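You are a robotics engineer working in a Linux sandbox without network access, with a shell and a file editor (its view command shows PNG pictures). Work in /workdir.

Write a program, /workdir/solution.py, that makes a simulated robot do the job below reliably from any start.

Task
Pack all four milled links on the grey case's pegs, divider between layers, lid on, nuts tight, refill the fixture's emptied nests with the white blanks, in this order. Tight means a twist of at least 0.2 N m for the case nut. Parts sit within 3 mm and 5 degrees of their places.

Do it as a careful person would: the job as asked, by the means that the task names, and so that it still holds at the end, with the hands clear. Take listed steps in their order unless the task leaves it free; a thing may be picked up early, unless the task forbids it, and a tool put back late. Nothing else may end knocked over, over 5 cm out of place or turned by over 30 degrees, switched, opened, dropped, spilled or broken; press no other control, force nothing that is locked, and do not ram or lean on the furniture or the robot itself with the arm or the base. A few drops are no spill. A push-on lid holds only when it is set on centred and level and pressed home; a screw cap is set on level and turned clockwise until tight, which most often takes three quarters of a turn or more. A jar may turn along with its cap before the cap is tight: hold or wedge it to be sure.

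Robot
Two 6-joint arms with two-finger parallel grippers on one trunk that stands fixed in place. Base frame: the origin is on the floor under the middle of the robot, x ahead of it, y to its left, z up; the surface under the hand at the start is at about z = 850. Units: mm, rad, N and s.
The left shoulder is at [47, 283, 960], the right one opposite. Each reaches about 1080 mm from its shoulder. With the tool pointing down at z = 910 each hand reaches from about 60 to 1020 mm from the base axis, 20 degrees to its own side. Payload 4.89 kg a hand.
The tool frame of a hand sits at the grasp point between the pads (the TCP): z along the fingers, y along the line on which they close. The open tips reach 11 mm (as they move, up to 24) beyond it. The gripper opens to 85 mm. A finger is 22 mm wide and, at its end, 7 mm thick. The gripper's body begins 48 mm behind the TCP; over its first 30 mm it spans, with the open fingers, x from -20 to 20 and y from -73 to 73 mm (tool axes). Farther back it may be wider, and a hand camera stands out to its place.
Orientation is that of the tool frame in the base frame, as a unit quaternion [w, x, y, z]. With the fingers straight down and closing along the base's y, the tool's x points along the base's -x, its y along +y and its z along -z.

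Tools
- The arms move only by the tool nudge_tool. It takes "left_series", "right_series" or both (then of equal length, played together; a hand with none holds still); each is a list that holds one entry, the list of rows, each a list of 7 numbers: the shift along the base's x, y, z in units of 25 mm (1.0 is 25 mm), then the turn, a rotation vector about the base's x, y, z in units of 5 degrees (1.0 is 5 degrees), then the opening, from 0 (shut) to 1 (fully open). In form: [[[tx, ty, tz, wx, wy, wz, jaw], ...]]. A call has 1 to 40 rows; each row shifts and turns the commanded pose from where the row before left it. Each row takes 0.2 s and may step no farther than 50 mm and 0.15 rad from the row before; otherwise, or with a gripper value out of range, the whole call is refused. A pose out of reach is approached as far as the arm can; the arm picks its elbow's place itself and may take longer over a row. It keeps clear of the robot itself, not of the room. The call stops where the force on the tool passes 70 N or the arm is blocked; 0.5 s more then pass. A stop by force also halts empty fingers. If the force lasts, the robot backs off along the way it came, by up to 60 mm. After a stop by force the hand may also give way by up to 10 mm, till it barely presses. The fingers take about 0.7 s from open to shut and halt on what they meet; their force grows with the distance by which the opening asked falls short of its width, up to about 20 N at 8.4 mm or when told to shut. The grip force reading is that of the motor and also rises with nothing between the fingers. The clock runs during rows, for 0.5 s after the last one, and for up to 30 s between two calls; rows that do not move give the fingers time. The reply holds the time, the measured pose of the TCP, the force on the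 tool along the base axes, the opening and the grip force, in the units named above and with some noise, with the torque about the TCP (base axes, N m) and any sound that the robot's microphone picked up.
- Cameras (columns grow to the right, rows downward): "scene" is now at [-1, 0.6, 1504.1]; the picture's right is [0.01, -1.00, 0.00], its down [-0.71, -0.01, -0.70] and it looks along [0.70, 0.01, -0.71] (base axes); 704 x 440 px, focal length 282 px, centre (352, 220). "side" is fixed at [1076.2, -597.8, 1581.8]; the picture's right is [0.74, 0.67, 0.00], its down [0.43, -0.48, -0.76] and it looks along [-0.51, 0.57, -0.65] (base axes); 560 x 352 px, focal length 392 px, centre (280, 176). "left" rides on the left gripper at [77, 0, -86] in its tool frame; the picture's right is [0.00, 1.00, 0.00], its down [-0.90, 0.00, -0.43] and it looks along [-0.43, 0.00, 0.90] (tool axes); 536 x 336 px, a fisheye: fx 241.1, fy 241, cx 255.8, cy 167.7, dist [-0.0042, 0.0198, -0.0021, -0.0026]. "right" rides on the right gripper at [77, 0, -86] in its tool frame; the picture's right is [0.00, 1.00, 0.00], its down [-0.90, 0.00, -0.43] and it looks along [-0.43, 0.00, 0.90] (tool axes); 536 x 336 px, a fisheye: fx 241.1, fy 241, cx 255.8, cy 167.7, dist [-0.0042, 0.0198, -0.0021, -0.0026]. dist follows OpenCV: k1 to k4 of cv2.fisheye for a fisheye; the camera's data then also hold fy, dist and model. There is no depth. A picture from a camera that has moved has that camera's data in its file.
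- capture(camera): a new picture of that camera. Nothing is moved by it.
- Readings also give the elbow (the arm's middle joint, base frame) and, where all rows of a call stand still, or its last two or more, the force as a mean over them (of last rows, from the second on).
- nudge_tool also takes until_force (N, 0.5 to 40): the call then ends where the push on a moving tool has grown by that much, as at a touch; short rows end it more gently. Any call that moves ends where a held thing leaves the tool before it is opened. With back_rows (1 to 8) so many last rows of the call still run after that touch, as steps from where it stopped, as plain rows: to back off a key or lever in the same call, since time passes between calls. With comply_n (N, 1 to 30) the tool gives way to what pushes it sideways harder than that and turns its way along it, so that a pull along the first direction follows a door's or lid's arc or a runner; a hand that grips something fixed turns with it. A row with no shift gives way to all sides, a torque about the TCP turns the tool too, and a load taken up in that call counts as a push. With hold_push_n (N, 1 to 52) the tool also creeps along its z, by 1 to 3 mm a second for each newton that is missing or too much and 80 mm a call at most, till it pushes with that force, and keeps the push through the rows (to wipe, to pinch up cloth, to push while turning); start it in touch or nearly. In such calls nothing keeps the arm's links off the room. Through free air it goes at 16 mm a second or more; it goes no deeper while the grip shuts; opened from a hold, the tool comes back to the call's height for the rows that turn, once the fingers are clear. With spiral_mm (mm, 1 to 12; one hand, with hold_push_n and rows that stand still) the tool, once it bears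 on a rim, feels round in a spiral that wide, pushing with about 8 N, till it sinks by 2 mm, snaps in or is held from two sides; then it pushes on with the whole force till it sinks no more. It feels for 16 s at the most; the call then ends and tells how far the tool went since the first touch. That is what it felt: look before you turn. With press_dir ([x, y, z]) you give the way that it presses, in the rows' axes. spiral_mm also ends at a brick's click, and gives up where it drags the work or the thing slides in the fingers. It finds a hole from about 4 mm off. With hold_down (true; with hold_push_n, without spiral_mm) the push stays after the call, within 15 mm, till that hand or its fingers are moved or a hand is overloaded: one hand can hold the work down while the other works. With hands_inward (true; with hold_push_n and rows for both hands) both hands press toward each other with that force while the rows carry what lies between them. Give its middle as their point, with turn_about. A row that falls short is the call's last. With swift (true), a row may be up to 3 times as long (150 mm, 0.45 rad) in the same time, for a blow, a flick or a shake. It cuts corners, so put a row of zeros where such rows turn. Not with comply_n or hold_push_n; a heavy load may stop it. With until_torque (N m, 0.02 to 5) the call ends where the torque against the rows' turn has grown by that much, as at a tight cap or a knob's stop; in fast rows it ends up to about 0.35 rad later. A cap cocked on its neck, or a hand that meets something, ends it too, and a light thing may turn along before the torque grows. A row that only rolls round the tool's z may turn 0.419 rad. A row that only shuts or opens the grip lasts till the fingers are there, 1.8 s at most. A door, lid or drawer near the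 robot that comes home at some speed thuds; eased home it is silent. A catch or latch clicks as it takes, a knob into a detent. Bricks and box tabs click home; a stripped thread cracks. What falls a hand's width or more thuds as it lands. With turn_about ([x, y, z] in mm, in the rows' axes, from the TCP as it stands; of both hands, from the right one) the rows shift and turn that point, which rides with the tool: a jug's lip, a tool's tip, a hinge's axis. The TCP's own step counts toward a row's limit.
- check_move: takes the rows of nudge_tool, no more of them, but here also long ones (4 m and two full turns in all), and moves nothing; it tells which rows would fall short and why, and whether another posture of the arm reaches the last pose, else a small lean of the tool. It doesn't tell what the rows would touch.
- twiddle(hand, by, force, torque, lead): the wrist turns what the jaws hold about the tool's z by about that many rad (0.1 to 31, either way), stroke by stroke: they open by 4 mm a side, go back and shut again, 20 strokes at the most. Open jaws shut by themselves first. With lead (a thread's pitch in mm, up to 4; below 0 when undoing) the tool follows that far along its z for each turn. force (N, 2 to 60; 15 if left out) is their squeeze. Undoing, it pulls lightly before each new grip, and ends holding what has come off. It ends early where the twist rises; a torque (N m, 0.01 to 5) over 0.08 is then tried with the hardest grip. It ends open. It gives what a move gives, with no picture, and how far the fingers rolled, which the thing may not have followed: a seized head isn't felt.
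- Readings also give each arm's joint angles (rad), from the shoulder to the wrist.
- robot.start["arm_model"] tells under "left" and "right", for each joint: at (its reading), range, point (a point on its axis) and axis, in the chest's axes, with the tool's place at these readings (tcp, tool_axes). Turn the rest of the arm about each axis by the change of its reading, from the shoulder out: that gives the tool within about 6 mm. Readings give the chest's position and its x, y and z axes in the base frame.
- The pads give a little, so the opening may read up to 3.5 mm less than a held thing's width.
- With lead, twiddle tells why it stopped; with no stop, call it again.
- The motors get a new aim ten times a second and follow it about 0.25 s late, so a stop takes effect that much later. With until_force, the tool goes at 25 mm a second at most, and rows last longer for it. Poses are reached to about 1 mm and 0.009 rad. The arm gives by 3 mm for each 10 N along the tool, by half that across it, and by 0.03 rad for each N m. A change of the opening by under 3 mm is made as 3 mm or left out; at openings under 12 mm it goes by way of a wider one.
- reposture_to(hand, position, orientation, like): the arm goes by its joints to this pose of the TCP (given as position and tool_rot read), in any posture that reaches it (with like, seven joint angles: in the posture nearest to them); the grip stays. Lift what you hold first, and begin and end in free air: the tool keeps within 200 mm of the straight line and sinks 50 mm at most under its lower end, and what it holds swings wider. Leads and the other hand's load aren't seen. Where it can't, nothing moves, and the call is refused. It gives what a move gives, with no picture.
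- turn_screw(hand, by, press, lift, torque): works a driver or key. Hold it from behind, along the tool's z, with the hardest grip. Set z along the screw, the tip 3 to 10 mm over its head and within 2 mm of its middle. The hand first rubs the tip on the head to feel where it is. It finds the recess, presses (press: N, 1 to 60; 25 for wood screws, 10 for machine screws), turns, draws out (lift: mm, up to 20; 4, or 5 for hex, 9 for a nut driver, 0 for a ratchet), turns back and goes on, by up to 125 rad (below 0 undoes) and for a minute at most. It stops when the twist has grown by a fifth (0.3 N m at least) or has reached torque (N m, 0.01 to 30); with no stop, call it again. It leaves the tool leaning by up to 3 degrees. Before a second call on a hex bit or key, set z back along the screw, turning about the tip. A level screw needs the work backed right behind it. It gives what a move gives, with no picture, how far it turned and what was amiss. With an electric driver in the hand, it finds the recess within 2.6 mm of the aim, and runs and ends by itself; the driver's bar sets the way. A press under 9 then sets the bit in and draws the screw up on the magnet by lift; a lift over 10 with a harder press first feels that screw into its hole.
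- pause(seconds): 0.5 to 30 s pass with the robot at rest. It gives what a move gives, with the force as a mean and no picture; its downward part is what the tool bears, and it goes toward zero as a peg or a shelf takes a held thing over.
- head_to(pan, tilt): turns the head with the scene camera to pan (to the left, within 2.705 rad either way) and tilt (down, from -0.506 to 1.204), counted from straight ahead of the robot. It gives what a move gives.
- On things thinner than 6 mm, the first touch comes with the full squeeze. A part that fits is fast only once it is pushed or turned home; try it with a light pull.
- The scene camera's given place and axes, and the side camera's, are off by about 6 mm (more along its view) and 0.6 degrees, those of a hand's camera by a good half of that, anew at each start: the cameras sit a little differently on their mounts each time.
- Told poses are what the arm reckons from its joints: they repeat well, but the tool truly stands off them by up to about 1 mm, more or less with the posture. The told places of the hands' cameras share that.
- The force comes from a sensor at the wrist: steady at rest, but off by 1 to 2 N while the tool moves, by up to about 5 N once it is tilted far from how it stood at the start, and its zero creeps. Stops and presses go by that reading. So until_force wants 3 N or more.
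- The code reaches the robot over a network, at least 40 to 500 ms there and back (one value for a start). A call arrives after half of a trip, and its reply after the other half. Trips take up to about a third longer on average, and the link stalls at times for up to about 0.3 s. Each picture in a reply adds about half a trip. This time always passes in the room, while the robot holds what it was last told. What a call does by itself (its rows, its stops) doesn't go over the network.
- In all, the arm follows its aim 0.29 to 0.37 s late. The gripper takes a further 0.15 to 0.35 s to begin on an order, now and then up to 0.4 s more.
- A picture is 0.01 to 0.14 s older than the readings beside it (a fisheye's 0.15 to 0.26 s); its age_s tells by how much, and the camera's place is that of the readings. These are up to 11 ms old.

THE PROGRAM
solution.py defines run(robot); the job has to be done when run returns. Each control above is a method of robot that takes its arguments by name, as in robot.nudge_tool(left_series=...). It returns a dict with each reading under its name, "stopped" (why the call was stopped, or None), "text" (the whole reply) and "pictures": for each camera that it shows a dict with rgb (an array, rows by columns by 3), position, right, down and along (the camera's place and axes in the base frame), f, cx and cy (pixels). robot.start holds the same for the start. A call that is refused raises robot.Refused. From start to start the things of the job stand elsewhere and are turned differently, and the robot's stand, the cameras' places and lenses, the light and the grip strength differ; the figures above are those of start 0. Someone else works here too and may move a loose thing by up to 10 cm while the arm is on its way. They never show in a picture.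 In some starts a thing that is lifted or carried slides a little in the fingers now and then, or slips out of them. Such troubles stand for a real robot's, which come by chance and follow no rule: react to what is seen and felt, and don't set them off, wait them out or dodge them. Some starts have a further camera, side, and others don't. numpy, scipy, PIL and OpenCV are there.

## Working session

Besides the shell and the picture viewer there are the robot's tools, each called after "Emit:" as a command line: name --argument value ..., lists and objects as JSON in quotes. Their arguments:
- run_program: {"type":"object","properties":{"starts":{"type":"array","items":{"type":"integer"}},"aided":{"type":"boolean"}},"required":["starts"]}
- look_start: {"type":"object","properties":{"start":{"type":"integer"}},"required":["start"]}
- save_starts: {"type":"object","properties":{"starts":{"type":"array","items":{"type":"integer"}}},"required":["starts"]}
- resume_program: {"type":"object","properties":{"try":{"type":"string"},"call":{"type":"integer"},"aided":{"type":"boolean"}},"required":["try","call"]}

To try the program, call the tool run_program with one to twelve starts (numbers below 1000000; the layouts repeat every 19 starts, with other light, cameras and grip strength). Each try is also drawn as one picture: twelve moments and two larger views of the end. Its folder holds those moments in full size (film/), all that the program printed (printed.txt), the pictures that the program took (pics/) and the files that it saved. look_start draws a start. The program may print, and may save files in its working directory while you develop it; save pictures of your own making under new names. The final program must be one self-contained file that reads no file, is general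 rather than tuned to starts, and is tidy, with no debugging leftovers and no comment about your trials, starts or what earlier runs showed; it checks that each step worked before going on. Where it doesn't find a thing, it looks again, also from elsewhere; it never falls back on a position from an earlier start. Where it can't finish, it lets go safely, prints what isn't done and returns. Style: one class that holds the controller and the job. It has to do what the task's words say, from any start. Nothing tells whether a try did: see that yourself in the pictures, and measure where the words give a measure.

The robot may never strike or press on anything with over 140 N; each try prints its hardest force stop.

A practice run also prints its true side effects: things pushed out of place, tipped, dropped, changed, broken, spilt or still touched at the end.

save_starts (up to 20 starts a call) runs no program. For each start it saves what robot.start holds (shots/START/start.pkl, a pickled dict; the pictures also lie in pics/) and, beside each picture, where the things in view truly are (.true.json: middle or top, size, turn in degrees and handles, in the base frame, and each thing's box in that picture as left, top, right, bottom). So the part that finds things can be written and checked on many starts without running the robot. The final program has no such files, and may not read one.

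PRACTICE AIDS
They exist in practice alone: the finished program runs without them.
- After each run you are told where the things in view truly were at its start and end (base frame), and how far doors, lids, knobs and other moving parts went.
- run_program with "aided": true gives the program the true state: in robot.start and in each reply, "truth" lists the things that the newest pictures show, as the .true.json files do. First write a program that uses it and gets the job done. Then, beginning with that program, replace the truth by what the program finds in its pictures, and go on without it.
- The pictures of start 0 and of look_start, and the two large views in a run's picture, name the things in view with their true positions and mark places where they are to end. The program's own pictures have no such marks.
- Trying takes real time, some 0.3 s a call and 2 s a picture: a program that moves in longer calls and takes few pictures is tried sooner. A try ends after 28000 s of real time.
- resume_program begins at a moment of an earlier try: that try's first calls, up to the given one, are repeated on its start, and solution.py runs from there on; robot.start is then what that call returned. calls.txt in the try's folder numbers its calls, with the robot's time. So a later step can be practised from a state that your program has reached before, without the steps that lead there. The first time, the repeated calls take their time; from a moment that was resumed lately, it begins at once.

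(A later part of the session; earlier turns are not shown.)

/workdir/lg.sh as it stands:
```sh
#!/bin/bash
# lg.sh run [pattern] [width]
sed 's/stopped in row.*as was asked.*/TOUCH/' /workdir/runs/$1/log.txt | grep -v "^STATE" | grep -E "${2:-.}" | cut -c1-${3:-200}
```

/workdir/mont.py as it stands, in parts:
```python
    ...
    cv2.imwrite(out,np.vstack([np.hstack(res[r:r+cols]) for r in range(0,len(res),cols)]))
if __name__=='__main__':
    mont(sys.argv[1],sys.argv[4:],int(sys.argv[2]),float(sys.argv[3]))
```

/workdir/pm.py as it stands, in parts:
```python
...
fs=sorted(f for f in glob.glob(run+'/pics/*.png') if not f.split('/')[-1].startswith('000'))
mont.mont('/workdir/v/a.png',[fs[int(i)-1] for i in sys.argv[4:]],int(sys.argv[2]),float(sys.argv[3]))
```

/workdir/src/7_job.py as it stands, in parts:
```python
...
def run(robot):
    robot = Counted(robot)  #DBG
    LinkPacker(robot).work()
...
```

```bash
cd /workdir; for s in 11 14 16 17 18 25 20 23 32; do echo == $s; ./lg.sh 014_start$s "held.*<nut|held.*<blank|probe|placed <nut|placed <blank|tight nut|try torque|SETBACK" 170 | sed -n '/<nut/,$p' | head -40; done
```

```text
== 11
  held <nut (738.9 -60.8 926.0 y-89.36 t0.85) sup 0.84 hol 0.94 seen 0.71 dbt 1.20> change [ 0.61  0.3  -0.41 -0.29  0.44  0.  ]
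  held level <nut (739.0 -60.7 926.3 y-89.37 t0.34) sup 0.84 hol 0.94 seen 0.71 dbt 0.23> change [ 0.51  0.41 -0.08 -0.01  0.02  0.  ]
  probe 0 0 short 0.38 off [ 0.1  -0.11] [0.0, 0.8, 0.9] [-0.13, -0.06, 0.0]
  placed <nut (737.7 -25.5 902.6 y0.01 t0.08) sup 0.94 hol 0.94 seen 1.00 dbt 0.19> [-0.21  0.03  0.08 -0.01 -0.02 -0.  ]
  try torque 0.34
  try torque 0.34
  tight nut <nut (738.2 -25.3 896.0 y0.11 t0.06) sup 0.94 hol 0.88 seen 1.00 dbt 0.24> [-0.14  0.01 -0.97 -0.   -0.01 -0.  ]
  held <nut (574.7 10.1 923.7 y90.00 t0.59) sup 0.90 hol 0.81 seen 0.75 dbt 1.05> change [ 0.27 -0.65 -1.66 -0.52  0.35 -0.  ]
  held level <nut (574.4 9.2 925.2 y90.00 t0.02) sup 0.92 hol 0.88 seen 0.71 dbt 0.22> change [-0.63 -0.37 -0.16 -0.    0.05  0.  ]
  probe 0 0 short -0.27 off [-0.5   0.35] [-0.5, -0.1, 1.7] [0.05, 0.0, 0.01]
  placed <nut (574.7 -25.9 902.4 y0.34 t0.09) sup 0.94 hol 0.94 seen 1.00 dbt 0.18> [-0.    0.61 -0.16 -0.04  0.01  0.  ]
  try torque 0.34
  tight nut <nut (575.0 -27.1 896.4 y0.61 t0.08) sup 0.94 hol 0.88 seen 1.00 dbt 0.24> [-0.08  0.14 -0.52 -0.02 -0.    0.  ]
  held <blank (717.1 99.6 963.6 y89.69 t0.55) sup 1.00 hol 0.00 seen 0.49 dbt 0.34> change [-0.28  0.09 -0.65 -0.15 -0.45  0.07]
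  held level <blank (717.0 99.7 964.0 y89.70 t0.18) sup 1.00 hol 0.00 seen 0.48 dbt 0.10> change [-0.26  0.16 -0.21  0.   -0.03  0.09]
  probe 0 0 short 0.15 off [-0.15  0.08] [0.1, 0.2, 3.1] [0.05, -0.02, 0.0]
  placed <blank (806.8 100.6 926.1 y89.78 t1.65) sup 0.83 hol 0.00 seen 1.00 dbt 0.34> [ 0.28  0.09 -0.73  0.57 -1.48 -0.17]
  held <blank (718.0 458.0 964.8 y-89.25 t2.33) sup 1.00 hol 0.00 seen 0.67 dbt 0.23> change [-0.63  0.49 -0.07  0.2  -1.94  0.59]
  held level <blank (717.9 457.8 964.9 y-89.40 t0.50) sup 1.00 hol 0.00 seen 0.67 dbt 0.11> change [-0.52  0.39  0.08  0.01 -0.08  0.44]
  probe 0 0 short -0.73 off [-0.46 -0.16] [-0.7, -1.7, 0.1] [0.28, -0.08, 0.0]
  placed <blank (806.8 456.7 926.4 y89.77 t0.93) sup 0.96 hol 0.00 seen 1.00 dbt 0.30> [-0.18  0.4  -0.88 -0.58  0.75 -0.29]
== 14
  held <nut (788.8 -60.1 925.4 y-89.56 t0.62) sup 0.82 hol 0.75 seen 0.73 dbt 0.95> change [-0.25  0.49  0.17  0.13  0.57 -0.  ]
  held level <nut (788.8 -60.4 925.2 y-89.56 t0.29) sup 0.82 hol 0.75 seen 0.73 dbt 0.22> change [ 0.07  0.48 -0.03  0.    0.02  0.  ]
  probe 0 0 short -0.24 off [ 0.41 -0.31] [-0.5, -0.5, 1.9] [0.05, -0.04, 0.03]
  placed <nut (787.7 -25.2 902.0 y-0.02 t0.07) sup 0.94 hol 1.00 seen 1.00 dbt 0.18> [-0.29 -0.2   0.01  0.03 -0.   -0.  ]
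  try torque 0.34
  try torque 0.34
  try torque 0.24
  tight nut <nut (787.7 -25.9 896.0 y-0.58 t0.08) sup 0.90 hol 0.94 seen 1.00 dbt 0.23> [-0.68 -0.06 -0.58  0.01 -0.02  0.  ]
  held <nut (623.8 11.7 924.9 y89.67 t0.68) sup 0.85 hol 0.88 seen 0.75 dbt 1.01> change [ 1.23  0.35 -1.27  0.32  0.36 -0.  ]
  held level <nut (624.0 11.0 926.1 y89.68 t0.25) sup 0.78 hol 0.88 seen 0.71 dbt 0.23> change [ 0.53  0.2  -0.13  0.    0.04  0.  ]
  probe 0 0 short 4.66 off [-0.   -0.16] [0.5, 0.6, -0.1] [-0.05, 0.1, -0.01]
  probe 0 0 short 3.46 off [0.3  0.14] [0.4, 0.3, -0.8] [-0.01, 0.02, 0.02]
  placed <nut (624.0 -23.7 902.3 y-0.88 t0.02) sup 0.94 hol 1.00 seen 1.00 dbt 0.19> [-0.68 -0.45 -0.19 -0.04 -0.    0.  ]
  try torque 0.34
  try torque 0.34
  try torque 0.24
  tight nut <nut (625.2 -22.2 895.1 y-1.52 t0.05) sup 0.96 hol 1.00 seen 1.00 dbt 0.24> [-0.63 -0.1  -1.91  0.01 -0.02 -0.  ]
  held <blank (767.5 100.5 963.4 y89.37 t1.39) sup 1.00 hol 0.00 seen 0.52 dbt 0.35> change [-0.65 -0.21 -2.39  0.04  1.   -0.29]
  held level <blank (767.5 100.9 965.3 y89.43 t0.40) sup 0.95 hol 0.00 seen 0.52 dbt 0.12> change [-0.21 -0.21 -0.49 -0.   -0.01 -0.23]
  probe 0 0 short 3.71 off [0.1  0.32] [1.5, 0.1, 0.1] [0.1, 0.01, -0.07]
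  placed <blank (856.1 100.6 926.3 y89.87 t1.61) sup 0.87 hol 0.00 seen 1.00 dbt 0.35> [ 0.22 -0.23 -0.73  0.15 -1.59 -0.04]
  held <blank (766.6 456.5 961.0 y-90.19 t4.01) sup 1.00 hol 0.00 seen 0.69 dbt 0.25> change [ 0.91  0.01 -4.55 -0.55 -4.07 -0.01]
  probe 0 0 short 4.69 off [-0.09  0.07] [-0.5, -1.4, -2.4] [0.17, 0.01, -0.05]
  placed <blank (856.0 456.9 927.8 y89.95 t0.46) sup 0.83 hol 0.00 seen 1.00 dbt 0.31> [0.11 0.08 0.45 0.37 0.14 0.07]
== 16
  held <nut (738.3 -61.8 924.6 y-89.45 t0.28) sup 0.71 hol 0.56 seen 0.73 dbt 1.19> change [ 0.65  0.07 -0.94 -0.3   0.23  0.  ]
  held again <nut (737.8 -57.9 928.4 y-89.40 t3.84) sup 0.69 hol 0.62 seen 0.69 dbt 2.45> change [-3.26 -0.33  2.88 -1.57  3.57 -0.  ]
  probe 0 0 short 9.21 off [0.15 0.3 ] [-0.5, -0.7, 0.6] [0.07, -0.01, -0.01]
  probe 0 0 short 9.01 off [-0.15  0.  ] [-0.8, 0.3, -0.2] [-0.06, -0.05, 0.0]
  probe 1 0 short 8.91 off [ 0.85 -0.4 ] [-0.4, 0.0, 1.1] [-0.03, 0.03, 0.0]
  probe -1 0 short 9.01 off [-0.95 -0.4 ] [0.4, -0.4, 0.4] [0.06, 0.06, 0.0]
  held <nut (737.6 -62.3 924.9 y-90.01 t0.48) sup 0.75 hol 0.69 seen 0.69 dbt 0.87> change [ 1.42  0.2  -0.68  0.37  0.38 -0.  ]
  held level <nut (737.4 -62.0 925.5 y-90.02 t0.24) sup 0.75 hol 0.75 seen 0.69 dbt 0.25> change [ 1.09  0.01 -0.12 -0.    0.03  0.  ]
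  probe 0.5 0.9 short 8.83 off [0.49 0.69] [-0.2, 0.4, 0.2] [-0.06, -0.03, 0.0]
  probe -0.5 -0.9 short 8.83 off [-0.21 -0.81] [-0.4, -0.5, 0.6] [0.07, -0.07, 0.0]
  probe -0.5 0.9 short 7.43 off [-0.41  1.29] [0.1, 0.1, -1.2] [-0.04, 0.01, -0.02]
  probe 0.5 -0.9 short 8.83 off [ 0.29 -0.81] [-0.3, 0.0, 0.8] [-0.01, -0.02, 0.0]
  held <nut (738.2 -63.0 923.6 y-89.52 t1.62) sup 0.79 hol 0.62 seen 0.73 dbt 0.86> change [ 1.64  0.84 -1.65  1.38 -0.14  0.  ]
  held level <nut (737.5 -61.6 925.2 y-89.52 t0.24) sup 0.73 hol 0.75 seen 0.71 dbt 0.26> change [ 0.25  0.16 -0.08 -0.    0.03  0.  ]
  probe 0.0 0.0 short 8.56 off [-0.12 -0.15] [-0.6, -0.2, 1.2] [0.04, -0.04, 0.0]
  probe 1.8 0.0 short 8.66 off [ 1.48 -0.15] [-0.2, -0.4, 0.8] [0.05, 0.02, 0.0]
  probe -1.8 0.0 short 8.16 off [-1.52  0.25] [0.0, 0.7, 0.0] [0.01, -0.02, -0.01]
  probe 0.9 1.62 short 6.86 off [0.68 1.45] [0.0, 0.4, -0.6] [-0.07, -0.01, -0.01]
  held <nut (738.0 -61.6 926.2 y-89.70 t0.77) sup 0.69 hol 0.50 seen 0.69 dbt 0.98> change [-0.18 -0.06  0.54  0.61  0.44  0.  ]
  held again <nut (738.1 -60.1 927.5 y-89.54 t1.92) sup 0.72 hol 0.56 seen 0.69 dbt 1.52> change [-1.64  0.04  1.82  1.    1.56  0.17]
  probe -0.9 -1.62 short 9.94 off [-0.68 -0.94] [-0.5, 0.4, 0.7] [-0.08, -0.01, -0.01]
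  probe -0.9 1.62 short 9.84 off [-0.88  1.26] [-0.5, -0.5, 0.1] [0.04, -0.05, 0.0]
  probe 0.9 -1.62 short 9.64 off [ 0.82 -1.04] [-0.5, -0.3, 0.8] [0.03, 0.0, 0.0]
!!!!! SETBACK the nut did not go into its place call 268 None
  held <nut (737.5 -63.7 925.5 y-89.84 t0.87) sup 0.68 hol 0.56 seen 0.71 dbt 1.25> change [ 0.09  0.36 -0.1  -0.61  0.64 -0.  ]
  held again <nut (737.3 -61.8 927.3 y-89.69 t2.95) sup 0.73 hol 0.62 seen 0.71 dbt 1.17> change [-1.9   0.09  1.8  -1.52  2.62  0.12]
  probe 0 0 short 6.82 off [0.26 0.16] [-0.2, -0.2, -0.4] [0.08, 0.0, -0.02]
  probe 0 0 short 2.02 off [0.06 0.16] [-0.6, 0.1, 1.2] [0.0, -0.05, 0.01]
  placed <nut (737.7 -29.3 901.8 y-0.96 t0.06) sup 0.90 hol 1.00 seen 1.00 dbt 0.20> [ 0.19 -0.77 -0.    0.01 -0.01 -0.  ]
  try torque 0.34
  tight nut <nut (737.8 -29.0 896.9 y-0.97 t0.02) sup 0.87 hol 0.88 seen 1.00 dbt 0.22> [ 0.07 -0.17  0.28  0.01 -0.    0.  ]
  held <nut (574.3 8.6 924.9 y90.16 t0.98) sup 0.89 hol 0.88 seen 0.73 dbt 1.29> change [ 0.4  -0.11 -0.57  0.65  0.6  -0.  ]
  held level <nut (574.6 8.5 925.3 y90.16 t0.14) sup 0.87 hol 0.88 seen 0.73 dbt 0.23> change [ 0.26 -0.4  -0.13  0.01  0.04  0.  ]
  probe 0 0 short 0.66 off [-0.15 -0.18] [0.3, 0.6, -0.2] [-0.06, 0.01, 0.01]
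  placed <nut (574.3 -23.8 902.3 y-0.83 t0.01) sup 0.98 hol 1.00 seen 1.00 dbt 0.19> [ 0.02 -0.03 -0.14 -0.03  0.    0.  ]
  try torque 0.34
  tight nut <nut (574.4 -23.8 895.8 y-1.08 t0.03) sup 0.98 hol 1.00 seen 1.00 dbt 0.23> [ 0.   -0.22 -1.18  0.01  0.   -0.  ]
  held <blank (717.0 100.5 964.6 y90.15 t0.83) sup 1.00 hol 0.00 seen 0.52 dbt 0.35> change [-0.09 -0.15 -0.55  0.3  -0.37  0.09]
  held level <blank (717.1 100.5 965.0 y90.15 t0.38) sup 1.00 hol 0.00 seen 0.52 dbt 0.10> change [-0.1  -0.23 -0.19  0.   -0.02  0.09]
  probe 0 0 short 0.46 off [-0.28 -0.02] [1.0, -0.2, -0.2] [-0.14, 0.06, -0.04]
== 17
  held <nut (789.2 -162.3 925.5 y-89.69 t0.50) sup 0.79 hol 0.88 seen 0.75 dbt 1.20> change [ 0.72  0.58 -0.67  0.37  0.26 -0.  ]
  held level <nut (789.2 -161.9 926.1 y-89.69 t0.12) sup 0.77 hol 0.88 seen 0.75 dbt 0.23> change [ 0.35  0.57 -0.09  0.01  0.02  0.  ]
  probe 0 0 short 0.53 off [-0.19  0.41] [0.4, -0.1, 0.5] [0.05, 0.05, 0.02]
  placed <nut (788.2 -126.4 901.8 y-0.23 t0.05) sup 0.92 hol 0.94 seen 1.00 dbt 0.19> [-0.47  0.37 -0.08  0.03 -0.01  0.  ]
  try torque 0.34
  tight nut <nut (788.7 -127.4 895.1 y-0.38 t0.05) sup 0.94 hol 1.00 seen 1.00 dbt 0.24> [-0.49  0.08 -0.99  0.01 -0.02 -0.  ]
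  held <nut (624.8 -91.1 925.6 y90.51 t0.36) sup 0.76 hol 0.81 seen 0.73 dbt 1.16> change [-0.06 -0.07 -0.28  0.14  0.49 -0.  ]
  held level <nut (624.8 -91.1 925.8 y90.51 t0.14) sup 0.84 hol 0.94 seen 0.73 dbt 0.23> change [-0.06 -0.1  -0.06  0.01  0.02  0.  ]
  probe 0 0 short 1.16 off [-0.2  -0.11] [0.3, 0.4, 1.1] [-0.11, 0.06, 0.01]
  placed <nut (624.9 -124.6 902.5 y-0.58 t0.05) sup 0.96 hol 1.00 seen 1.00 dbt 0.19> [-0.44  0.12 -0.08 -0.02 -0.01  0.  ]
  try torque 0.34
  tight nut <nut (625.3 -124.6 896.3 y-0.62 t0.05) sup 0.96 hol 1.00 seen 1.00 dbt 0.24> [-0.07  0.14 -0.75 -0.01 -0.    0.  ]
  held <blank (768.0 0.4 964.9 y89.59 t0.05) sup 1.00 hol 0.00 seen 0.51 dbt 0.35> change [-0.38 -0.04 -0.38  0.07 -0.01 -0.03]
  held level <blank (768.0 0.4 965.1 y89.59 t0.02) sup 1.00 hol 0.00 seen 0.51 dbt 0.09> change [-0.35 -0.06 -0.15  0.   -0.   -0.03]
  probe 0 0 short 0.64 off [ 0.23 -0.09] [0.8, 1.7, 1.8] [-0.22, 0.13, -0.03]
  placed <blank (857.2 1.3 926.3 y89.84 t0.96) sup 0.74 hol 0.00 seen 1.00 dbt 0.33> [ 0.1  -0.1  -0.62  0.01 -1.01 -0.03]
  held <blank (766.7 357.4 964.8 y-89.81 t0.47) sup 1.00 hol 0.00 seen 0.68 dbt 0.24> change [-0.26  0.03 -0.35 -0.35  0.44  0.2 ]
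  held level <blank (766.8 357.5 964.9 y-89.80 t0.14) sup 1.00 hol 0.00 seen 0.68 dbt 0.09> change [-0.28  0.12 -0.3  -0.01  0.04  0.21]
  probe 0 0 short 0.1 off [-0.06 -0.01] [0.5, 0.6, 1.2] [-0.12, -0.01, 0.08]
  placed <blank (856.6 357.5 926.6 y89.66 t0.91) sup 0.79 hol 0.00 seen 1.00 dbt 0.31> [-0.02  0.   -0.37 -0.25  0.9  -0.32]
== 18
  held <nut (835.2 -161.2 925.6 y-89.84 t0.33) sup 0.71 hol 0.75 seen 0.73 dbt 0.99> change [ 0.97 -0.79 -0.65  0.06  0.12  0.  ]
  held again <nut (835.9 -170.9 916.9 y-89.42 t9.59) sup 0.73 hol 0.62 seen 0.79 dbt 0.49> change [10.58 -0.1  -9.45  3.03 -8.65  0.17]
  probe 0 0 short -3.63 off [-0.03 -0.21] [0.9, 0.3, 0.6] [-0.06, 0.1, 0.02]
  placed <nut (833.0 -124.0 903.0 y-0.13 t0.05) sup 0.19 hol 0.19 seen 1.00 dbt 0.21> [-2.61  0.64  0.02  0.01  0.   -0.  ]
!!!!! SETBACK the nut does not sit in its place call 281 (835.7 -124.6 903.0 y-0.13 t0.05)
!!!!! SETBACK the lost nut was not found call 296 (835.7 -124.6 903.0 y-0.13 t0.05)
!!!!! SETBACK the right arm did not reach its goal call 312 None
!!!!! SETBACK the right arm did not reach its goal call 313 None
!!!!! SETBACK the right arm did not reach its goal call 314 None
!!!!! SETBACK the right arm did not reach its goal call 315 None
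!!!!! SETBACK the right arm did not reach its goal call 316 None
!!!!! SETBACK the right arm did not reach its goal call 317 None
!!!!! SETBACK the right arm did not reach its goal call 318 None
== 25
  held <nut (837.0 59.5 926.8 y89.37 t0.58) sup 0.92 hol 1.00 seen 0.73 dbt 1.23> change [-0.17 -0.4   0.22 -0.    0.73 -0.  ]
  held level <nut (837.0 59.9 926.5 y89.37 t0.18) sup 0.84 hol 0.88 seen 0.73 dbt 0.22> change [ 0.24 -0.37 -0.06  0.    0.02  0.  ]
  probe 0 0 short 0.27 off [-0.56 -0.17] [0.6, -0.2, 1.3] [-0.05, -0.03, 0.01]
  placed <nut (837.0 26.0 902.5 y0.21 t0.10) sup 0.96 hol 1.00 seen 1.00 dbt 0.19> [ 0.03 -0.1  -0.18 -0.04 -0.    0.  ]
  try torque 0.34
  tight nut <nut (837.2 26.4 895.7 y0.40 t0.10) sup 0.88 hol 0.81 seen 1.00 dbt 0.24> [-0.23  0.06 -1.69 -0.01 -0.01  0.  ]
  held <nut (674.4 61.5 924.8 y89.73 t1.10) sup 0.86 hol 0.94 seen 0.71 dbt 1.29> change [ 1.14 -0.26 -1.44 -0.75  0.58 -0.  ]
  held level <nut (674.2 60.7 926.2 y89.72 t0.18) sup 0.81 hol 0.94 seen 0.71 dbt 0.23> change [ 0.36 -0.06 -0.12  0.    0.04  0.  ]
  probe 0 0 short 5.05 off [ 0.2  -0.31] [-0.4, 0.5, -0.3] [-0.09, -0.05, 0.0]
  probe 0 0 short 0.75 off [-0.2   0.29] [-0.6, 0.6, 0.8] [-0.13, -0.07, 0.02]
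  placed <nut (673.4 26.2 902.1 y0.26 t0.02) sup 0.92 hol 1.00 seen 1.00 dbt 0.18> [-0.23  0.16 -0.17 -0.03 -0.    0.  ]
  try torque 0.34
  tight nut <nut (674.0 26.4 895.9 y0.20 t0.05) sup 0.94 hol 1.00 seen 1.00 dbt 0.24> [-0.19  0.23 -1.02 -0.02 -0.01  0.  ]
  held <blank (817.1 150.8 964.0 y90.13 t0.38) sup 1.00 hol 0.00 seen 0.51 dbt 0.34> change [-0.14 -0.25 -0.83  0.11 -0.48 -0.06]
  held level <blank (817.2 150.9 964.6 y90.14 t0.09) sup 1.00 hol 0.00 seen 0.52 dbt 0.09> change [-0.12 -0.29 -0.3  -0.   -0.03 -0.05]
  probe 0 0 short 0.99 off [0.06 0.23] [-2.5, 1.1, 1.9] [-0.12, -0.37, 0.17]
  placed <blank (906.6 151.7 925.8 y90.04 t1.69) sup 0.85 hol 0.00 seen 1.00 dbt 0.33> [ 0.04 -0.13 -0.96 -0.11 -1.77  0.17]
!!!!! SETBACK the blank slipped out of the fingers call 357 (598.2 378.1 874.1 y2.40 t0.16)
  held <blank (815.7 507.1 963.0 y-89.91 t1.64) sup 1.00 hol 0.00 seen 0.70 dbt 0.24> change [-0.05  0.35 -2.58 -0.22 -1.41  0.01]
  probe 0 0 short 0.36 off [-0.07  0.23] [1.4, 1.6, -1.3] [0.07, 0.19, 0.01]
  placed <blank (905.6 507.2 926.6 y90.09 t0.91) sup 0.81 hol 0.00 seen 1.00 dbt 0.31> [ 0.    0.15 -0.3  -0.59  0.74  0.07]
== 20
  held <nut (786.3 -109.4 925.6 y-89.73 t0.81) sup 0.61 hol 0.62 seen 0.73 dbt 1.09> change [ 0.21 -0.21 -0.54  0.64  0.74 -0.  ]
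  held again <nut (786.7 -107.2 927.8 y-89.90 t3.05) sup 0.74 hol 0.75 seen 0.73 dbt 1.56> change [-1.98  0.19  1.62  2.16  2.37 -0.14]
  probe 0 0 short 8.47 off [0.07 0.08] [0.0, 0.3, 0.7] [-0.04, 0.02, -0.01]
  probe 0 0 short 8.37 off [-0.03  0.28] [0.4, -0.1, 0.3] [0.0, 0.03, 0.0]
  probe 1 0 short 8.37 off [ 0.97 -0.02] [-0.6, 0.4, 1.1] [-0.08, -0.04, 0.0]
  probe -1 0 short 8.47 off [-0.93 -0.12] [0.1, -0.2, 0.9] [0.01, 0.04, -0.01]
  held <nut (786.8 -109.7 926.5 y-89.70 t0.16) sup 0.76 hol 0.81 seen 0.73 dbt 1.11> change [ 0.1   0.16  0.55 -0.01 -0.14 -0.  ]
  held level <nut (786.8 -110.1 926.0 y-89.70 t0.10) sup 0.71 hol 0.69 seen 0.73 dbt 0.26> change [ 0.54  0.12  0.03  0.   -0.01 -0.  ]
  probe 0.5 0.9 short 1.84 off [0.54 1.  ] [-0.1, -0.1, 0.4] [0.03, -0.02, 0.0]
  placed <nut (786.9 -75.1 902.0 y0.04 t0.10) sup 0.94 hol 1.00 seen 1.00 dbt 0.20> [-0.06 -0.31  0.15 -0.   -0.02 -0.  ]
  try torque 0.34
  tight nut <nut (787.0 -75.3 896.0 y-0.24 t0.17) sup 0.90 hol 0.88 seen 1.00 dbt 0.24> [-0.7   0.06 -0.81 -0.01 -0.03 -0.  ]
  held <nut (624.1 -39.6 923.4 y89.56 t0.65) sup 0.78 hol 0.69 seen 0.71 dbt 1.20> change [ 0.98  0.22 -1.9  -0.67  0.5   0.  ]
  held level <nut (623.7 -40.6 925.1 y89.56 t0.25) sup 0.70 hol 0.81 seen 0.71 dbt 0.23> change [-0.04  0.54 -0.17  0.01  0.05  0.  ]
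  probe 0 0 short 5.95 off [-0.01 -0.09] [-0.6, -0.9, 0.4] [0.12, 0.06, 0.01]
  probe 0 0 short 5.15 off [-0.61  0.11] [-1.5, -1.2, -0.3] [0.17, 0.06, -0.01]
  probe 1 0 short 6.55 off [ 1.69 -0.09] [0.0, -0.2, 1.6] [0.02, 0.05, -0.01]
  probe -1 0 short 0.85 off [-1.11  0.01] [-0.2, 0.0, 1.3] [0.02, 0.0, -0.01]
  placed <nut (623.0 -75.2 901.7 y-0.31 t0.08) sup 0.92 hol 0.94 seen 1.00 dbt 0.18> [-0.56  0.48 -0.07 -0.04 -0.01  0.  ]
  try torque 0.34
  tight nut <nut (623.2 -75.3 896.2 y-0.46 t0.07) sup 0.87 hol 0.81 seen 1.00 dbt 0.23> [-0.31  0.24 -0.43 -0.02 -0.01  0.  ]
  held <blank (766.3 51.4 964.3 y89.99 t0.19) sup 1.00 hol 0.00 seen 0.49 dbt 0.33> change [ 0.32 -0.34 -0.66  0.1  -0.02  0.03]
  held level <blank (766.3 51.4 964.7 y89.98 t0.25) sup 1.00 hol 0.00 seen 0.49 dbt 0.10> change [ 0.4  -0.37 -0.24 -0.   -0.01  0.01]
  probe 0 0 short 0.18 off [-0.09  0.39] [1.5, -1.4, 1.0] [0.2, 0.16, -0.06]
  placed <blank (856.0 50.2 925.8 y89.69 t1.93) sup 0.73 hol 0.00 seen 1.00 dbt 0.35> [ 0.1  -0.08 -0.72 -0.53 -1.9  -0.23]
  held <blank (765.3 405.5 964.4 y-89.90 t0.29) sup 1.00 hol 0.00 seen 0.68 dbt 0.23> change [-0.04 -0.48 -0.09  0.04 -0.01  0.12]
  held level <blank (765.2 405.5 964.4 y-89.91 t0.33) sup 1.00 hol 0.00 seen 0.68 dbt 0.09> change [-0.03 -0.49 -0.07  0.   -0.    0.11]
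  probe 0 0 short -0.25 off [0.06 0.16] [0.9, 0.2, 1.7] [-0.06, 0.11, 0.05]
  placed <blank (855.8 406.1 926.4 y89.80 t0.34) sup 0.68 hol 0.00 seen 1.00 dbt 0.30> [ 0.01 -0.09 -0.44  0.32  0.13 -0.07]
== 23
  held <nut (787.9 10.6 926.0 y89.84 t0.15) sup 0.82 hol 0.94 seen 0.73 dbt 1.30> change [ 0.69  0.81 -0.55  0.25  0.15 -0.  ]
  held level <nut (788.0 10.3 926.4 y89.84 t0.40) sup 0.87 hol 1.00 seen 0.73 dbt 0.23> change [ 0.39  0.73 -0.11  0.    0.03  0.  ]
  probe 0 0 short 3.18 off [ 0.09 -0.51] [-0.3, 0.2, -1.1] [-0.02, -0.01, 0.0]
  placed <nut (788.0 -24.9 902.4 y0.16 t0.05) sup 0.96 hol 1.00 seen 1.00 dbt 0.19> [-0.12 -0.12 -0.1  -0.02 -0.    0.  ]
  try torque 0.34
  tight nut <nut (787.8 -24.3 896.0 y0.44 t0.03) sup 0.92 hol 0.94 seen 1.00 dbt 0.23> [-0.42  0.2  -0.87 -0.01 -0.01  0.  ]
!!!!! SETBACK no loose nut was found call 328 None
!!!!! SETBACK no loose nut was found call 369 None
!!!!! SETBACK no loose nut was found call 411 None
!!!!! SETBACK no loose nut was found call 452 None
!!!!! SETBACK no loose nut was found call 491 None
!!!!! SETBACK no loose nut was found call 530 None
!!!!! SETBACK no loose nut was found call 571 None
!!!!! SETBACK no loose nut was found call 612 None
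!!!!! SETBACK no loose nut was found call 653 None
== 32
  held <nut (738.7 -210.0 925.0 y-89.74 t0.63) sup 0.71 hol 0.88 seen 0.73 dbt 1.27> change [ 0.11  0.28 -0.42 -0.35  0.11 -0.  ]
  held again <nut (739.1 -218.4 916.7 y-89.69 t8.71) sup 0.72 hol 0.69 seen 0.77 dbt 0.45> change [ 8.54  0.69 -8.69  0.61 -8.68 -0.  ]
  probe 0 0 short -2.07 off [-0.14  0.18] [0.2, 0.4, 0.2] [-0.06, 0.0, -0.01]
  placed <nut (735.1 -174.0 901.9 y0.49 t0.07) sup 0.13 hol 0.06 seen 1.00 dbt 0.26> [-2.25  0.39 -0.01 -0.01  0.    0.  ]
!!!!! SETBACK the nut does not sit in its place call 202 (737.4 -174.3 901.9 y0.49 t0.07)
!!!!! SETBACK the lost nut was not found call 217 (737.4 -174.3 901.9 y0.49 t0.07)
!!!!! SETBACK the lost nut was not found call 231 (737.4 -174.3 901.9 y0.49 t0.07)
!!!!! SETBACK the lost nut was not found call 245 (737.4 -174.3 901.9 y0.49 t0.07)
!!!!! SETBACK the lost nut was not found call 259 (737.4 -174.3 901.9 y0.49 t0.07)
!!!!! SETBACK the lost nut was not found call 273 (737.4 -174.3 901.9 y0.49 t0.07)
!!!!! SETBACK the lost nut was not found call 287 (737.4 -174.3 901.9 y0.49 t0.07)
!!!!! SETBACK the lost nut was not found call 301 (737.4 -174.3 901.9 y0.49 t0.07)
!!!!! SETBACK the lost nut was not found call 315 (737.4 -174.3 901.9 y0.49 t0.07)
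```

```bash
cd /workdir; cat mont.py; cat > crop.py <<'E'
# crop.py out scale cols run:pic:x0:y0:x1:y1 ...
import sys,glob,cv2,numpy as np
def picfile(run,n):
    fs=sorted(f for f in glob.glob(f'/workdir/runs/{run}/pics/*.png') if not f.split('/')[-1].startswith('000'))
    return fs[n-1]
if __name__=='__main__':
    sc=float(sys.argv[1]); cols=int(sys.argv[2]); ims=[]
    for a in sys.argv[3:]:
        run,n,*b=a.split(':'); im=cv2.imread(picfile(run,int(n)))
        if b: x0,y0,x1,y1=map(int,b); im=im[y0:y1,x0:x1]
        im=cv2.resize(im,None,fx=sc,fy=sc,interpolation=cv2.INTER_CUBIC); cv2.putText(im,run[-7:]+' '+n,(4,14),0,.45,(0,255,255),1); ims.append(im)
    h=max(i.shape[0] for i in ims); w=max(i.shape[1] for i in ims)
    ims=[cv2.copyMakeBorder(i,0,h-i.shape[0],0,w-i.shape[1],0) for i in ims]
    while len(ims)%cols: ims.append(ims[0]*0)
    cv2.imwrite('/workdir/v/a.png',np.vstack([np.hstack(ims[i:i+cols]) for i in range(0,len(ims),cols)]))
E
python3 crop.py 4 3 014_start32:45:196:130:316:230 014_start18:65:196:130:316:230 014_start23:57:196:130:316:230 014_start23:62:196:120:316:220 014_start23:55:196:40:316:140 014_start23:47:196:120:316:220
```

```text
import sys,cv2,numpy as np,pickle
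def load(f):
    if f.endswith('.pkl'):
        d=pickle.load(open(f,'rb')); return list(d['pictures'].values())[0]['rgb'][:,:,::-1].copy()
    return cv2.imread(f)
def mont(out,files,cols=2,scale=1.8):
    ims=[load(f) if isinstance(f,str) else f for f in files]
    H=max(i.shape[0] for i in ims);W=max(i.shape[1] for i in ims)
    res=[]
    for f,i in zip(files,ims):
        c=np.zeros((H,W,3),np.uint8); c[:i.shape[0],:i.shape[1]]=i
        c=cv2.resize(c,None,fx=scale,fy=scale,interpolation=cv2.INTER_CUBIC)
        if isinstance(f,str): cv2.putText(c,f.split('/')[-1],(5,15),0,0.5,(0,255,255),1)
        res.append(c)
    while len(res)%cols: res.append(res[0]*0)
    cv2.imwrite(out,np.vstack([np.hstack(res[r:r+cols]) for r in range(0,len(res),cols)]))
if __name__=='__main__':
    mont(sys.argv[1],sys.argv[4:],int(sys.argv[2]),float(sys.argv[3]))
```

View /workdir/v/a.png

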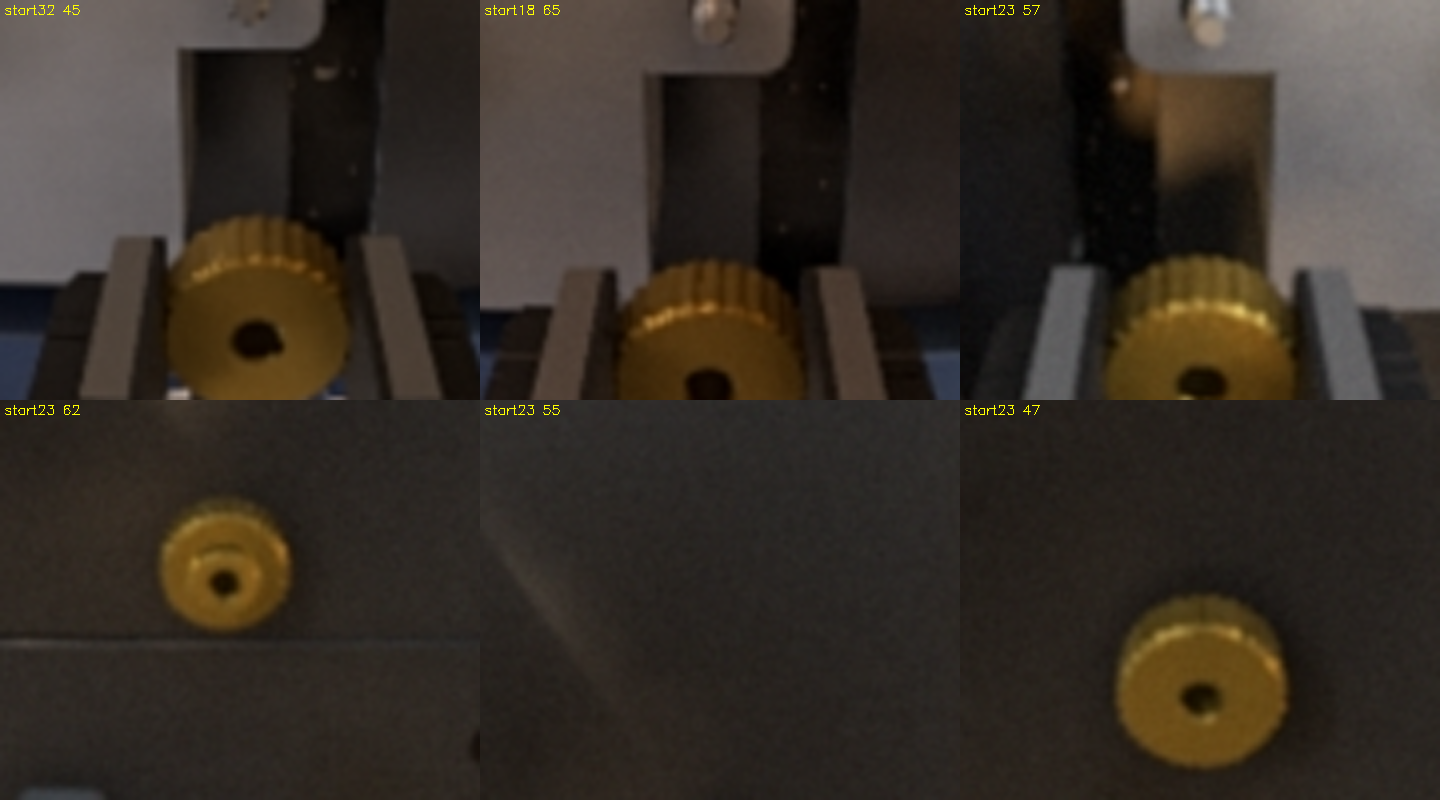

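```bash
cd /workdir; for r in runs/01[0-4]_*; do r=$(basename $r); grep -B3 "SETBACK.*slipped" runs/$r/log.txt 2>/dev/null | grep -E "grip|left the|SETBACK" | sed "s/^/$r /" | sed 's/the commanded pose.*//' | cut -c1-230; done; ./lg.sh 014_start18 . 250 | sed -n '/slipped/,$p' | head -48
```

```text
012_start3   grip right link (807.3 -457.1 882.0 y-87.06 t25.47) short 0.1 width 31.5 22.5 [-1.4, -0.1, -0.4]
012_start3    move right (807.4 -457.0 952.9 y-87.09 t25.43) -> (807.1 -456.7 953.4 y-87.13 t25.34) [-0.4, 0.1, -0.6] 0.0 stopped in row 2 (right hand): the held thing left the tool; 
012_start3 !!!!! SETBACK the link slipped out of the fingers call 93 (806.8 -450.1 924.8 y-87.08 t0.13)
012_start6   grip right lid (618.6 -173.7 878.3 y0.76 t25.39) short -0.8 width 60.0 24.7 [-0.6, 0.6, 0.9]
012_start6    move right (754.8 -37.5 950.3 y-90.29 t25.52) -> (678.9 -113.1 953.4 y-39.32 t25.27) [-0.7, 0.2, -0.7] 8.7 stopped in row 6 (right hand): the held thing left the tool; 
012_start6 !!!!! SETBACK the lid slipped out of the fingers call 203 (675.3 -110.3 925.4 y-129.41 t0.28)
012_start8   grip left link (855.7 0.6 955.3 y89.93 t25.41) short -0.8 width 31.6 31.8 [0.5, 0.1, 0.5]
012_start8    move left (855.6 -0.0 978.9 y89.91 t25.42) -> (856.0 0.6 979.5 y89.94 t25.42) [0.0, 0.0, -0.6] 0.0 stopped in row 3 (left hand): the held thing left the tool; 
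012_start8 !!!!! SETBACK the link slipped out of the fingers call 123 (856.0 1.4 951.8 y89.96 t0.16)
013_start4   grip left divider (538.6 127.3 882.8 y16.11 t25.48) short 0.3 width 13.9 22.8 [-0.8, 0.0, 1.0]
013_start4    move left (538.9 127.6 953.6 y16.16 t25.55) -> (538.7 127.7 954.2 y16.18 t25.59) [-0.2, -0.3, -0.2] 0.0 stopped in row 2 (left hand): the held thing left the tool; 
013_start4 !!!!! SETBACK the divider slipped out of the fingers call 211 (564.3 135.0 921.4 y-73.89 t0.08)
013_start6   grip right link (739.5 -305.6 882.2 y-92.07 t25.49) short 0.3 width 31.6 23.9 [0.2, -0.7, 0.9]
013_start6    move right (739.8 -305.1 906.4 y-92.22 t25.37) -> (740.4 -304.6 906.2 y-92.34 t25.24) [0.6, -0.8, -0.3] 0.0 stopped in row 5 (right hand): the held thing left the tool; 
013_start6 !!!!! SETBACK the link slipped out of the fingers call 115 (740.7 -298.7 877.5 y-92.09 t0.12)
013_start7   grip left divider (482.6 -1.2 882.2 y4.82 t24.92) short -0.4 width 13.9 32.1 [-0.6, -0.4, -0.1]
013_start7    move left (485.7 24.7 917.4 y6.12 t25.55) -> (483.6 5.8 953.3 y5.14 t25.00) [-0.2, 0.5, 0.5] 0.0 stopped in row 1 (left hand): the held thing left the tool; 
013_start7 !!!!! SETBACK the divider slipped out of the fingers call 180 (510.5 8.1 921.5 y-84.67 t0.69)
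014_start18   grip left link (904.9 2.7 954.8 y89.92 t38.00) short 0.2 width 31.6 28.3 [-0.8, 0.9, 1.4]
014_start18    move left (904.7 2.4 995.3 y90.01 t37.90) -> (904.7 2.2 995.4 y90.00 t37.90) [-0.1, 0.0, -0.1] 0.0 stopped in row 1 (left hand): the held thing left the tool; 
014_start18 !!!!! SETBACK the link slipped out of the fingers call 123 (904.6 -0.9 967.5 y89.92 t0.03)
014_start18   grip left link (905.8 -16.1 954.4 y90.58 t37.03) short 8.6 width 32.0 28.2 [10.2, 0.5, 2.8]
014_start18    move left (888.4 -14.8 995.3 y90.62 t36.37) -> (887.3 -15.6 995.7 y90.65 t36.52) [-1.1, 0.0, 0.3] 0.0 stopped in row 1 (left hand): the held thing left the tool; 
014_start18 !!!!! SETBACK the link slipped out of the fingers call 154 (884.8 -1.8 959.0 y90.44 t6.97)
014_start19   grip left divider (476.4 125.0 883.1 y6.54 t25.48) short -0.3 width 14.1 20.7 [-0.4, 0.6, 1.5]
014_start19    move left (477.0 124.5 907.1 y6.48 t25.42) -> (477.5 124.3 907.3 y6.43 t25.34) [-0.2, 0.6, 0.7] 0.0 stopped in row 5 (left hand): the held thing left the tool; 
014_start19 !!!!! SETBACK the divider slipped out of the fingers call 109 (503.5 127.4 875.3 y-83.46 t0.04)
014_start23   grip left divider (537.8 127.4 882.4 y16.11 t25.45) short 0.1 width 14.1 38.4 [-0.4, 0.4, -0.4]
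014_start23    move left (538.1 127.2 953.0 y15.96 t25.51) -> (537.9 127.4 952.9 y15.90 t25.54) [-0.4, 0.5, -1.1] 0.0 stopped in row 2 (left hand): the held thing left the tool; 
014_start23 !!!!! SETBACK the divider slipped out of the fingers call 103 (563.9 135.0 920.4 y-73.89 t0.05)
014_start23   grip left nut (506.4 18.3 877.5 y-0.00 t0.00) short -0.2 width 26.0 38.7 [0.0, 0.1, 0.5]
014_start23    move left (506.0 17.7 995.0 y-0.00 t0.28) -> (505.5 17.5 994.8 y-0.00 t0.16) [0.1, -0.2, -0.4] 0.0 stopped in row 3 (left hand): the held thing left the tool; 
014_start23 !!!!! SETBACK the nut slipped out of the fingers call 208 (506.1 17.5 967.3 y-0.00 t0.26)
014_start25   grip left blank (616.9 379.1 878.8 y2.42 t25.50) short 0.5 width 31.5 34.9 [-3.8, 0.8, 0.5]
014_start25    move left (617.0 379.1 903.1 y2.31 t25.36) -> (616.7 378.8 903.3 y2.31 t25.18) [-3.3, 1.3, 0.2] 0.0 stopped in row 5 (left hand): the held thing left the tool; 
014_start25 !!!!! SETBACK the blank slipped out of the fingers call 357 (598.2 378.1 874.1 y2.40 t0.16)
!!!!! SETBACK the link slipped out of the fingers call 123 (904.6 -0.9 967.5 y89.92 t0.03)
   picture 32 left (904.6 56.3 991.9 y89.97 t35.05) 85.2 t 249.9
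  fallen <bar on edge (1015.9 2.1 901.9 y-91.03 t9.13) sup 1.00 hol 0.00 seen 1.00 dbt 1.18> new 0.00 <bar on edge (853.6 -12.6 877.5 y-88.79 t6.47) sup 0.96 hol 0.00 seen 1.00 dbt 0.76> new 0.43 <bar on edge (949.0 -72.8 899.3 y-2.79 t6.92) sup 0.94
   picture 33 left (849.8 -8.5 995.0 y-88.53 t6.31) 85.2 t 263.9
  pick look left False <bar on edge (770.7 6.3 860.1 y-91.29 t5.98) sup 0.94 hol 0.00 seen 1.00 dbt 0.89> <bar on edge (782.2 29.3 874.0 y-89.96 t6.26) sup 0.93 hol 0.00 seen 1.00 dbt 1.19> <bar on edge (857.2 -16.1 887.3 y-91.43 t9.77) sup 0.93 hol 
   move left (863.9 -13.4 959.6 y-91.43 t9.77) -> (850.8 -9.0 986.0 y-89.20 t4.73) [0.1, -0.1, 0.3] 85.2 
   picture 34 left (850.8 -9.0 986.0 y-89.20 t4.73) 85.2 t 266.0
  pick look left True <bar on edge (874.0 -74.5 831.9 y-86.86 t45.33) sup 0.90 hol 0.00 seen 1.00 dbt 1.41> <bar on edge (854.3 -3.2 890.1 y-90.11 t12.07) sup 0.88 hol 0.00 seen 1.00 dbt 1.48> <bar on edge (888.3 15.1 880.8 y-92.58 t9.99) sup 0.75 ho
   move left (863.3 -2.9 962.1 y-90.11 t12.07) -> (850.8 -7.5 984.5 y-89.21 t4.67) [1.0, 0.3, 1.0] 85.2 
   picture 35 left (850.8 -7.5 984.5 y-89.21 t4.67) 85.2 t 267.8
  pick look left True <bar on edge (797.4 29.0 891.6 y-89.63 t16.12) sup 0.99 hol 0.00 seen 1.00 dbt 1.39> <bar on edge (854.6 -7.3 889.8 y-91.82 t13.41) sup 0.92 hol 0.00 seen 1.00 dbt 0.74> <bar on edge (888.8 -21.9 875.3 y-94.42 t12.03) sup 0.79 h
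   move left (863.5 -2.8 984.5 y-91.82 t13.41) -> (849.9 -7.2 984.3 y-89.06 t4.93) [0.6, 0.5, 0.5] 28.1 
   move left (849.9 -7.2 931.3 y-89.06 t4.93) -> (849.9 -7.1 967.3 y-89.06 t4.93) [0.5, 0.6, 0.7] 28.1 TOUCH
  grip left bar on edge (863.5 -2.8 931.5 y-91.82 t13.41) short 35.8 width 28.1 0.1 [0.5, 0.6, 0.7]
   move left (849.9 -7.1 1012.3 y-89.10 t4.93) -> (848.6 -6.0 996.1 y-89.20 t5.18) [0.4, 0.2, 0.0] 28.1 
!!!!! SETBACK the fingers did not get hold of the bar on edge call 136 (904.6 -0.9 967.5 y89.92 t0.03)
   picture 36 left (903.1 55.3 993.0 y90.02 t35.26) 85.2 t 281.7
  fallen <bar on edge (1015.8 1.7 901.9 y-91.52 t8.89) sup 1.00 hol 0.00 seen 1.00 dbt 1.23> new 0.00 <bar on edge (927.4 -57.1 917.0 y-2.00 t4.87) sup 0.99 hol 0.00 seen 1.00 dbt 0.99> new 0.14 <link (903.3 -1.5 925.1 y-90.42 t3.47) sup 0.98 hol 1.0
   picture 37 right (849.2 -36.7 995.1 y90.64 t5.38) 85.2 t 297.4
  pick look right False <bar on edge (857.8 31.7 884.2 y-86.39 t15.62) sup 0.94 hol 0.00 seen 1.00 dbt 0.74> <bar on edge (967.4 -65.4 876.0 y-176.46 t10.16) sup 0.88 hol 0.00 seen 1.00 dbt 1.31> <bar on edge (896.4 59.0 867.3 y-89.52 t2.68) sup 0.81
   picture 38 left (784.8 -0.7 1071.9 y-0.23 t9.76) 85.2 t 307.0
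  fallen <link (904.2 -0.5 926.7 y-91.01 t0.92) sup 0.99 hol 1.00 seen 1.00 dbt 0.90> new 0.49 <bar on edge (804.2 132.2 899.7 y-87.76 t6.27) sup 0.93 hol 0.00 seen 1.00 dbt 1.27> new -0.07 <bar on edge (732.9 -196.7 858.3 y-7.16 t19.38) sup 0.83 hol
   picture 39 left (902.6 -15.0 1014.8 y89.25 t39.10) 85.2 t 315.8
  pick look left False <link (906.0 -0.1 926.8 y-90.29 t7.31) sup 0.90 hol 1.00 seen 0.89 dbt 0.74> <link (938.0 -36.6 927.3 y-2.89 t1.31) sup 0.56 hol 0.70 seen 0.81 dbt 1.20>
   picture 40 left (902.3 -16.4 983.5 y89.52 t35.84) 85.2 t 319.1
  pick look left True <link (902.6 -0.3 927.3 y90.58 t6.61) sup 0.84 hol 0.88 seen 0.78 dbt 0.36>
   move left (905.8 -16.1 983.5 y90.58 t37.03) -> (902.4 -15.6 983.5 y90.53 t36.44) [-1.0, 0.1, 0.0] 43.5 
   move left (902.4 -15.6 954.4 y90.53 t36.44) -> (902.9 -15.3 963.0 y90.70 t36.39) [-1.4, 1.3, 1.5] 43.5 TOUCH
  grip left link (905.8 -16.1 954.4 y90.58 t37.03) short 8.6 width 32.0 28.2 [10.2, 0.5, 2.8]
   move left (888.4 -14.8 995.3 y90.62 t36.37) -> (887.3 -15.6 995.7 y90.65 t36.52) [-1.1, 0.0, 0.3] 0.0 stopped in row 1 (left hand): the held thing left the tool; the commanded pose is now the measured one
!!!!! SETBACK the link slipped out of the fingers call 154 (884.8 -1.8 959.0 y90.44 t6.97)
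   picture 41 left (884.7 55.3 991.8 y90.20 t34.72) 85.2 t 330.6
  fallen <bar on edge (1019.3 1.0 900.6 y-92.49 t7.16) sup 1.00 hol 0.00 seen 1.00 dbt 1.43> new 0.00 <bar on edge (947.8 -87.2 886.5 y-3.97 t17.97) sup 0.90 hol 0.00 seen 1.00 dbt 0.91> new 0.40 <bar on edge (796.4 -46.9 905.3 y0.88 t9.41) sup 0.90 
   move right (768.9 -40.9 1006.2 y-179.12 t9.41) -> (717.3 -87.9 1015.8 y-156.94 t8.28) [-0.4, -0.2, -0.4] 85.2 
!!!!! SETBACK the right arm did not reach its goal call 159 (884.8 -1.8 959.0 y90.44 t6.97)
   picture 42 left (885.3 54.7 991.7 y89.98 t35.00) 85.2 t 357.2
  fallen <bar on edge (1018.7 1.3 900.8 y-92.70 t7.32) sup 1.00 hol 0.00 seen 1.00 dbt 1.46> new 0.00 <link (897.0 -4.0 941.8 y75.70 t30.13) sup 0.97 hol 1.00 seen 1.00 dbt 0.23> new 0.47 <bar on edge (955.4 -80.6 893.0 y-0.24 t10.51) sup 0.96 hol 0.
   move left (886.8 8.7 1025.6 y-104.30 t32.43) -> (707.1 39.0 1005.2 y18.55 t29.80) [-0.6, -2.1, -0.1] 85.2 
!!!!! SETBACK the left arm did not reach its goal call 165 (884.8 -1.8 959.0 y90.44 t6.97)
   picture 43 left (885.5 54.9 991.9 y90.15 t35.08) 85.2 t 373.0
  fallen <bar on edge (1019.0 1.1 900.6 y-93.00 t7.42) sup 1.00 hol 0.00 seen 1.00 dbt 1.47> new 0.00 <bar on edge (856.1 1.2 873.0 y-88.35 t8.63) sup 0.96 hol 0.00 seen 1.00 dbt 1.44> new 0.43 <bar on edge (956.2 -81.0 892.0 y0.07 t10.20) sup 0.94 h
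   picture 44 left (853.3 7.0 995.7 y91.54 t8.53) 85.2 t 382.1
  pick look left False <bar on edge (779.6 -17.4 873.1 y-89.92 t4.34) sup 0.99 hol 0.00 seen 0.93 dbt 1.36>
   picture 45 left (776.2 -16.7 995.5 y90.00 t4.29) 85.2 t 384.6
  pick look left False <bar on edge (770.3 -18.8 880.2 y92.05 t20.50) sup 0.93 hol 0.00 seen 1.00 dbt 0.56> <bar on edge (839.1 -65.2 860.9 y89.18 t1.25) sup 0.86 hol 0.00 seen 1.00 dbt 0.97> <bar on edge (839.0 -86.5 860.9 y89.94 t1.15) sup 0.83 hol
   picture 46 left (755.3 -14.8 950.8 y91.98 t20.28) 85.2 t 388.4
  pick look left True <bar on edge (735.7 -21.7 878.6 y92.55 t21.08) sup 0.86 hol 0.00 seen 1.00 dbt 0.77> <bar on edge (791.6 -23.8 880.4 y90.88 t13.53) sup 0.72 hol 0.00 seen 1.00 dbt 1.26> <bar on edge (761.5 -18.8 877.4 y89.00 t4.60) sup 0.56 hol
   picture 47 right (750.9 -24.1 979.5 y92.66 t21.03) 85.2 t 399.2
```

```bash
cd /workdir; python3 crop.py 2 3 013_start0:32:110:40:400:290 013_start2:22:110:40:400:290 013_start3:53:110:40:400:290 013_start4:97:110:40:400:290 013_start5:63:110:40:400:290 013_start6:47:110:40:400:290 013_start7:63:110:40:400:290 013_start9:59:110:40:400:290 013_start12:39:110:40:400:290
```

```text
(no output)
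```

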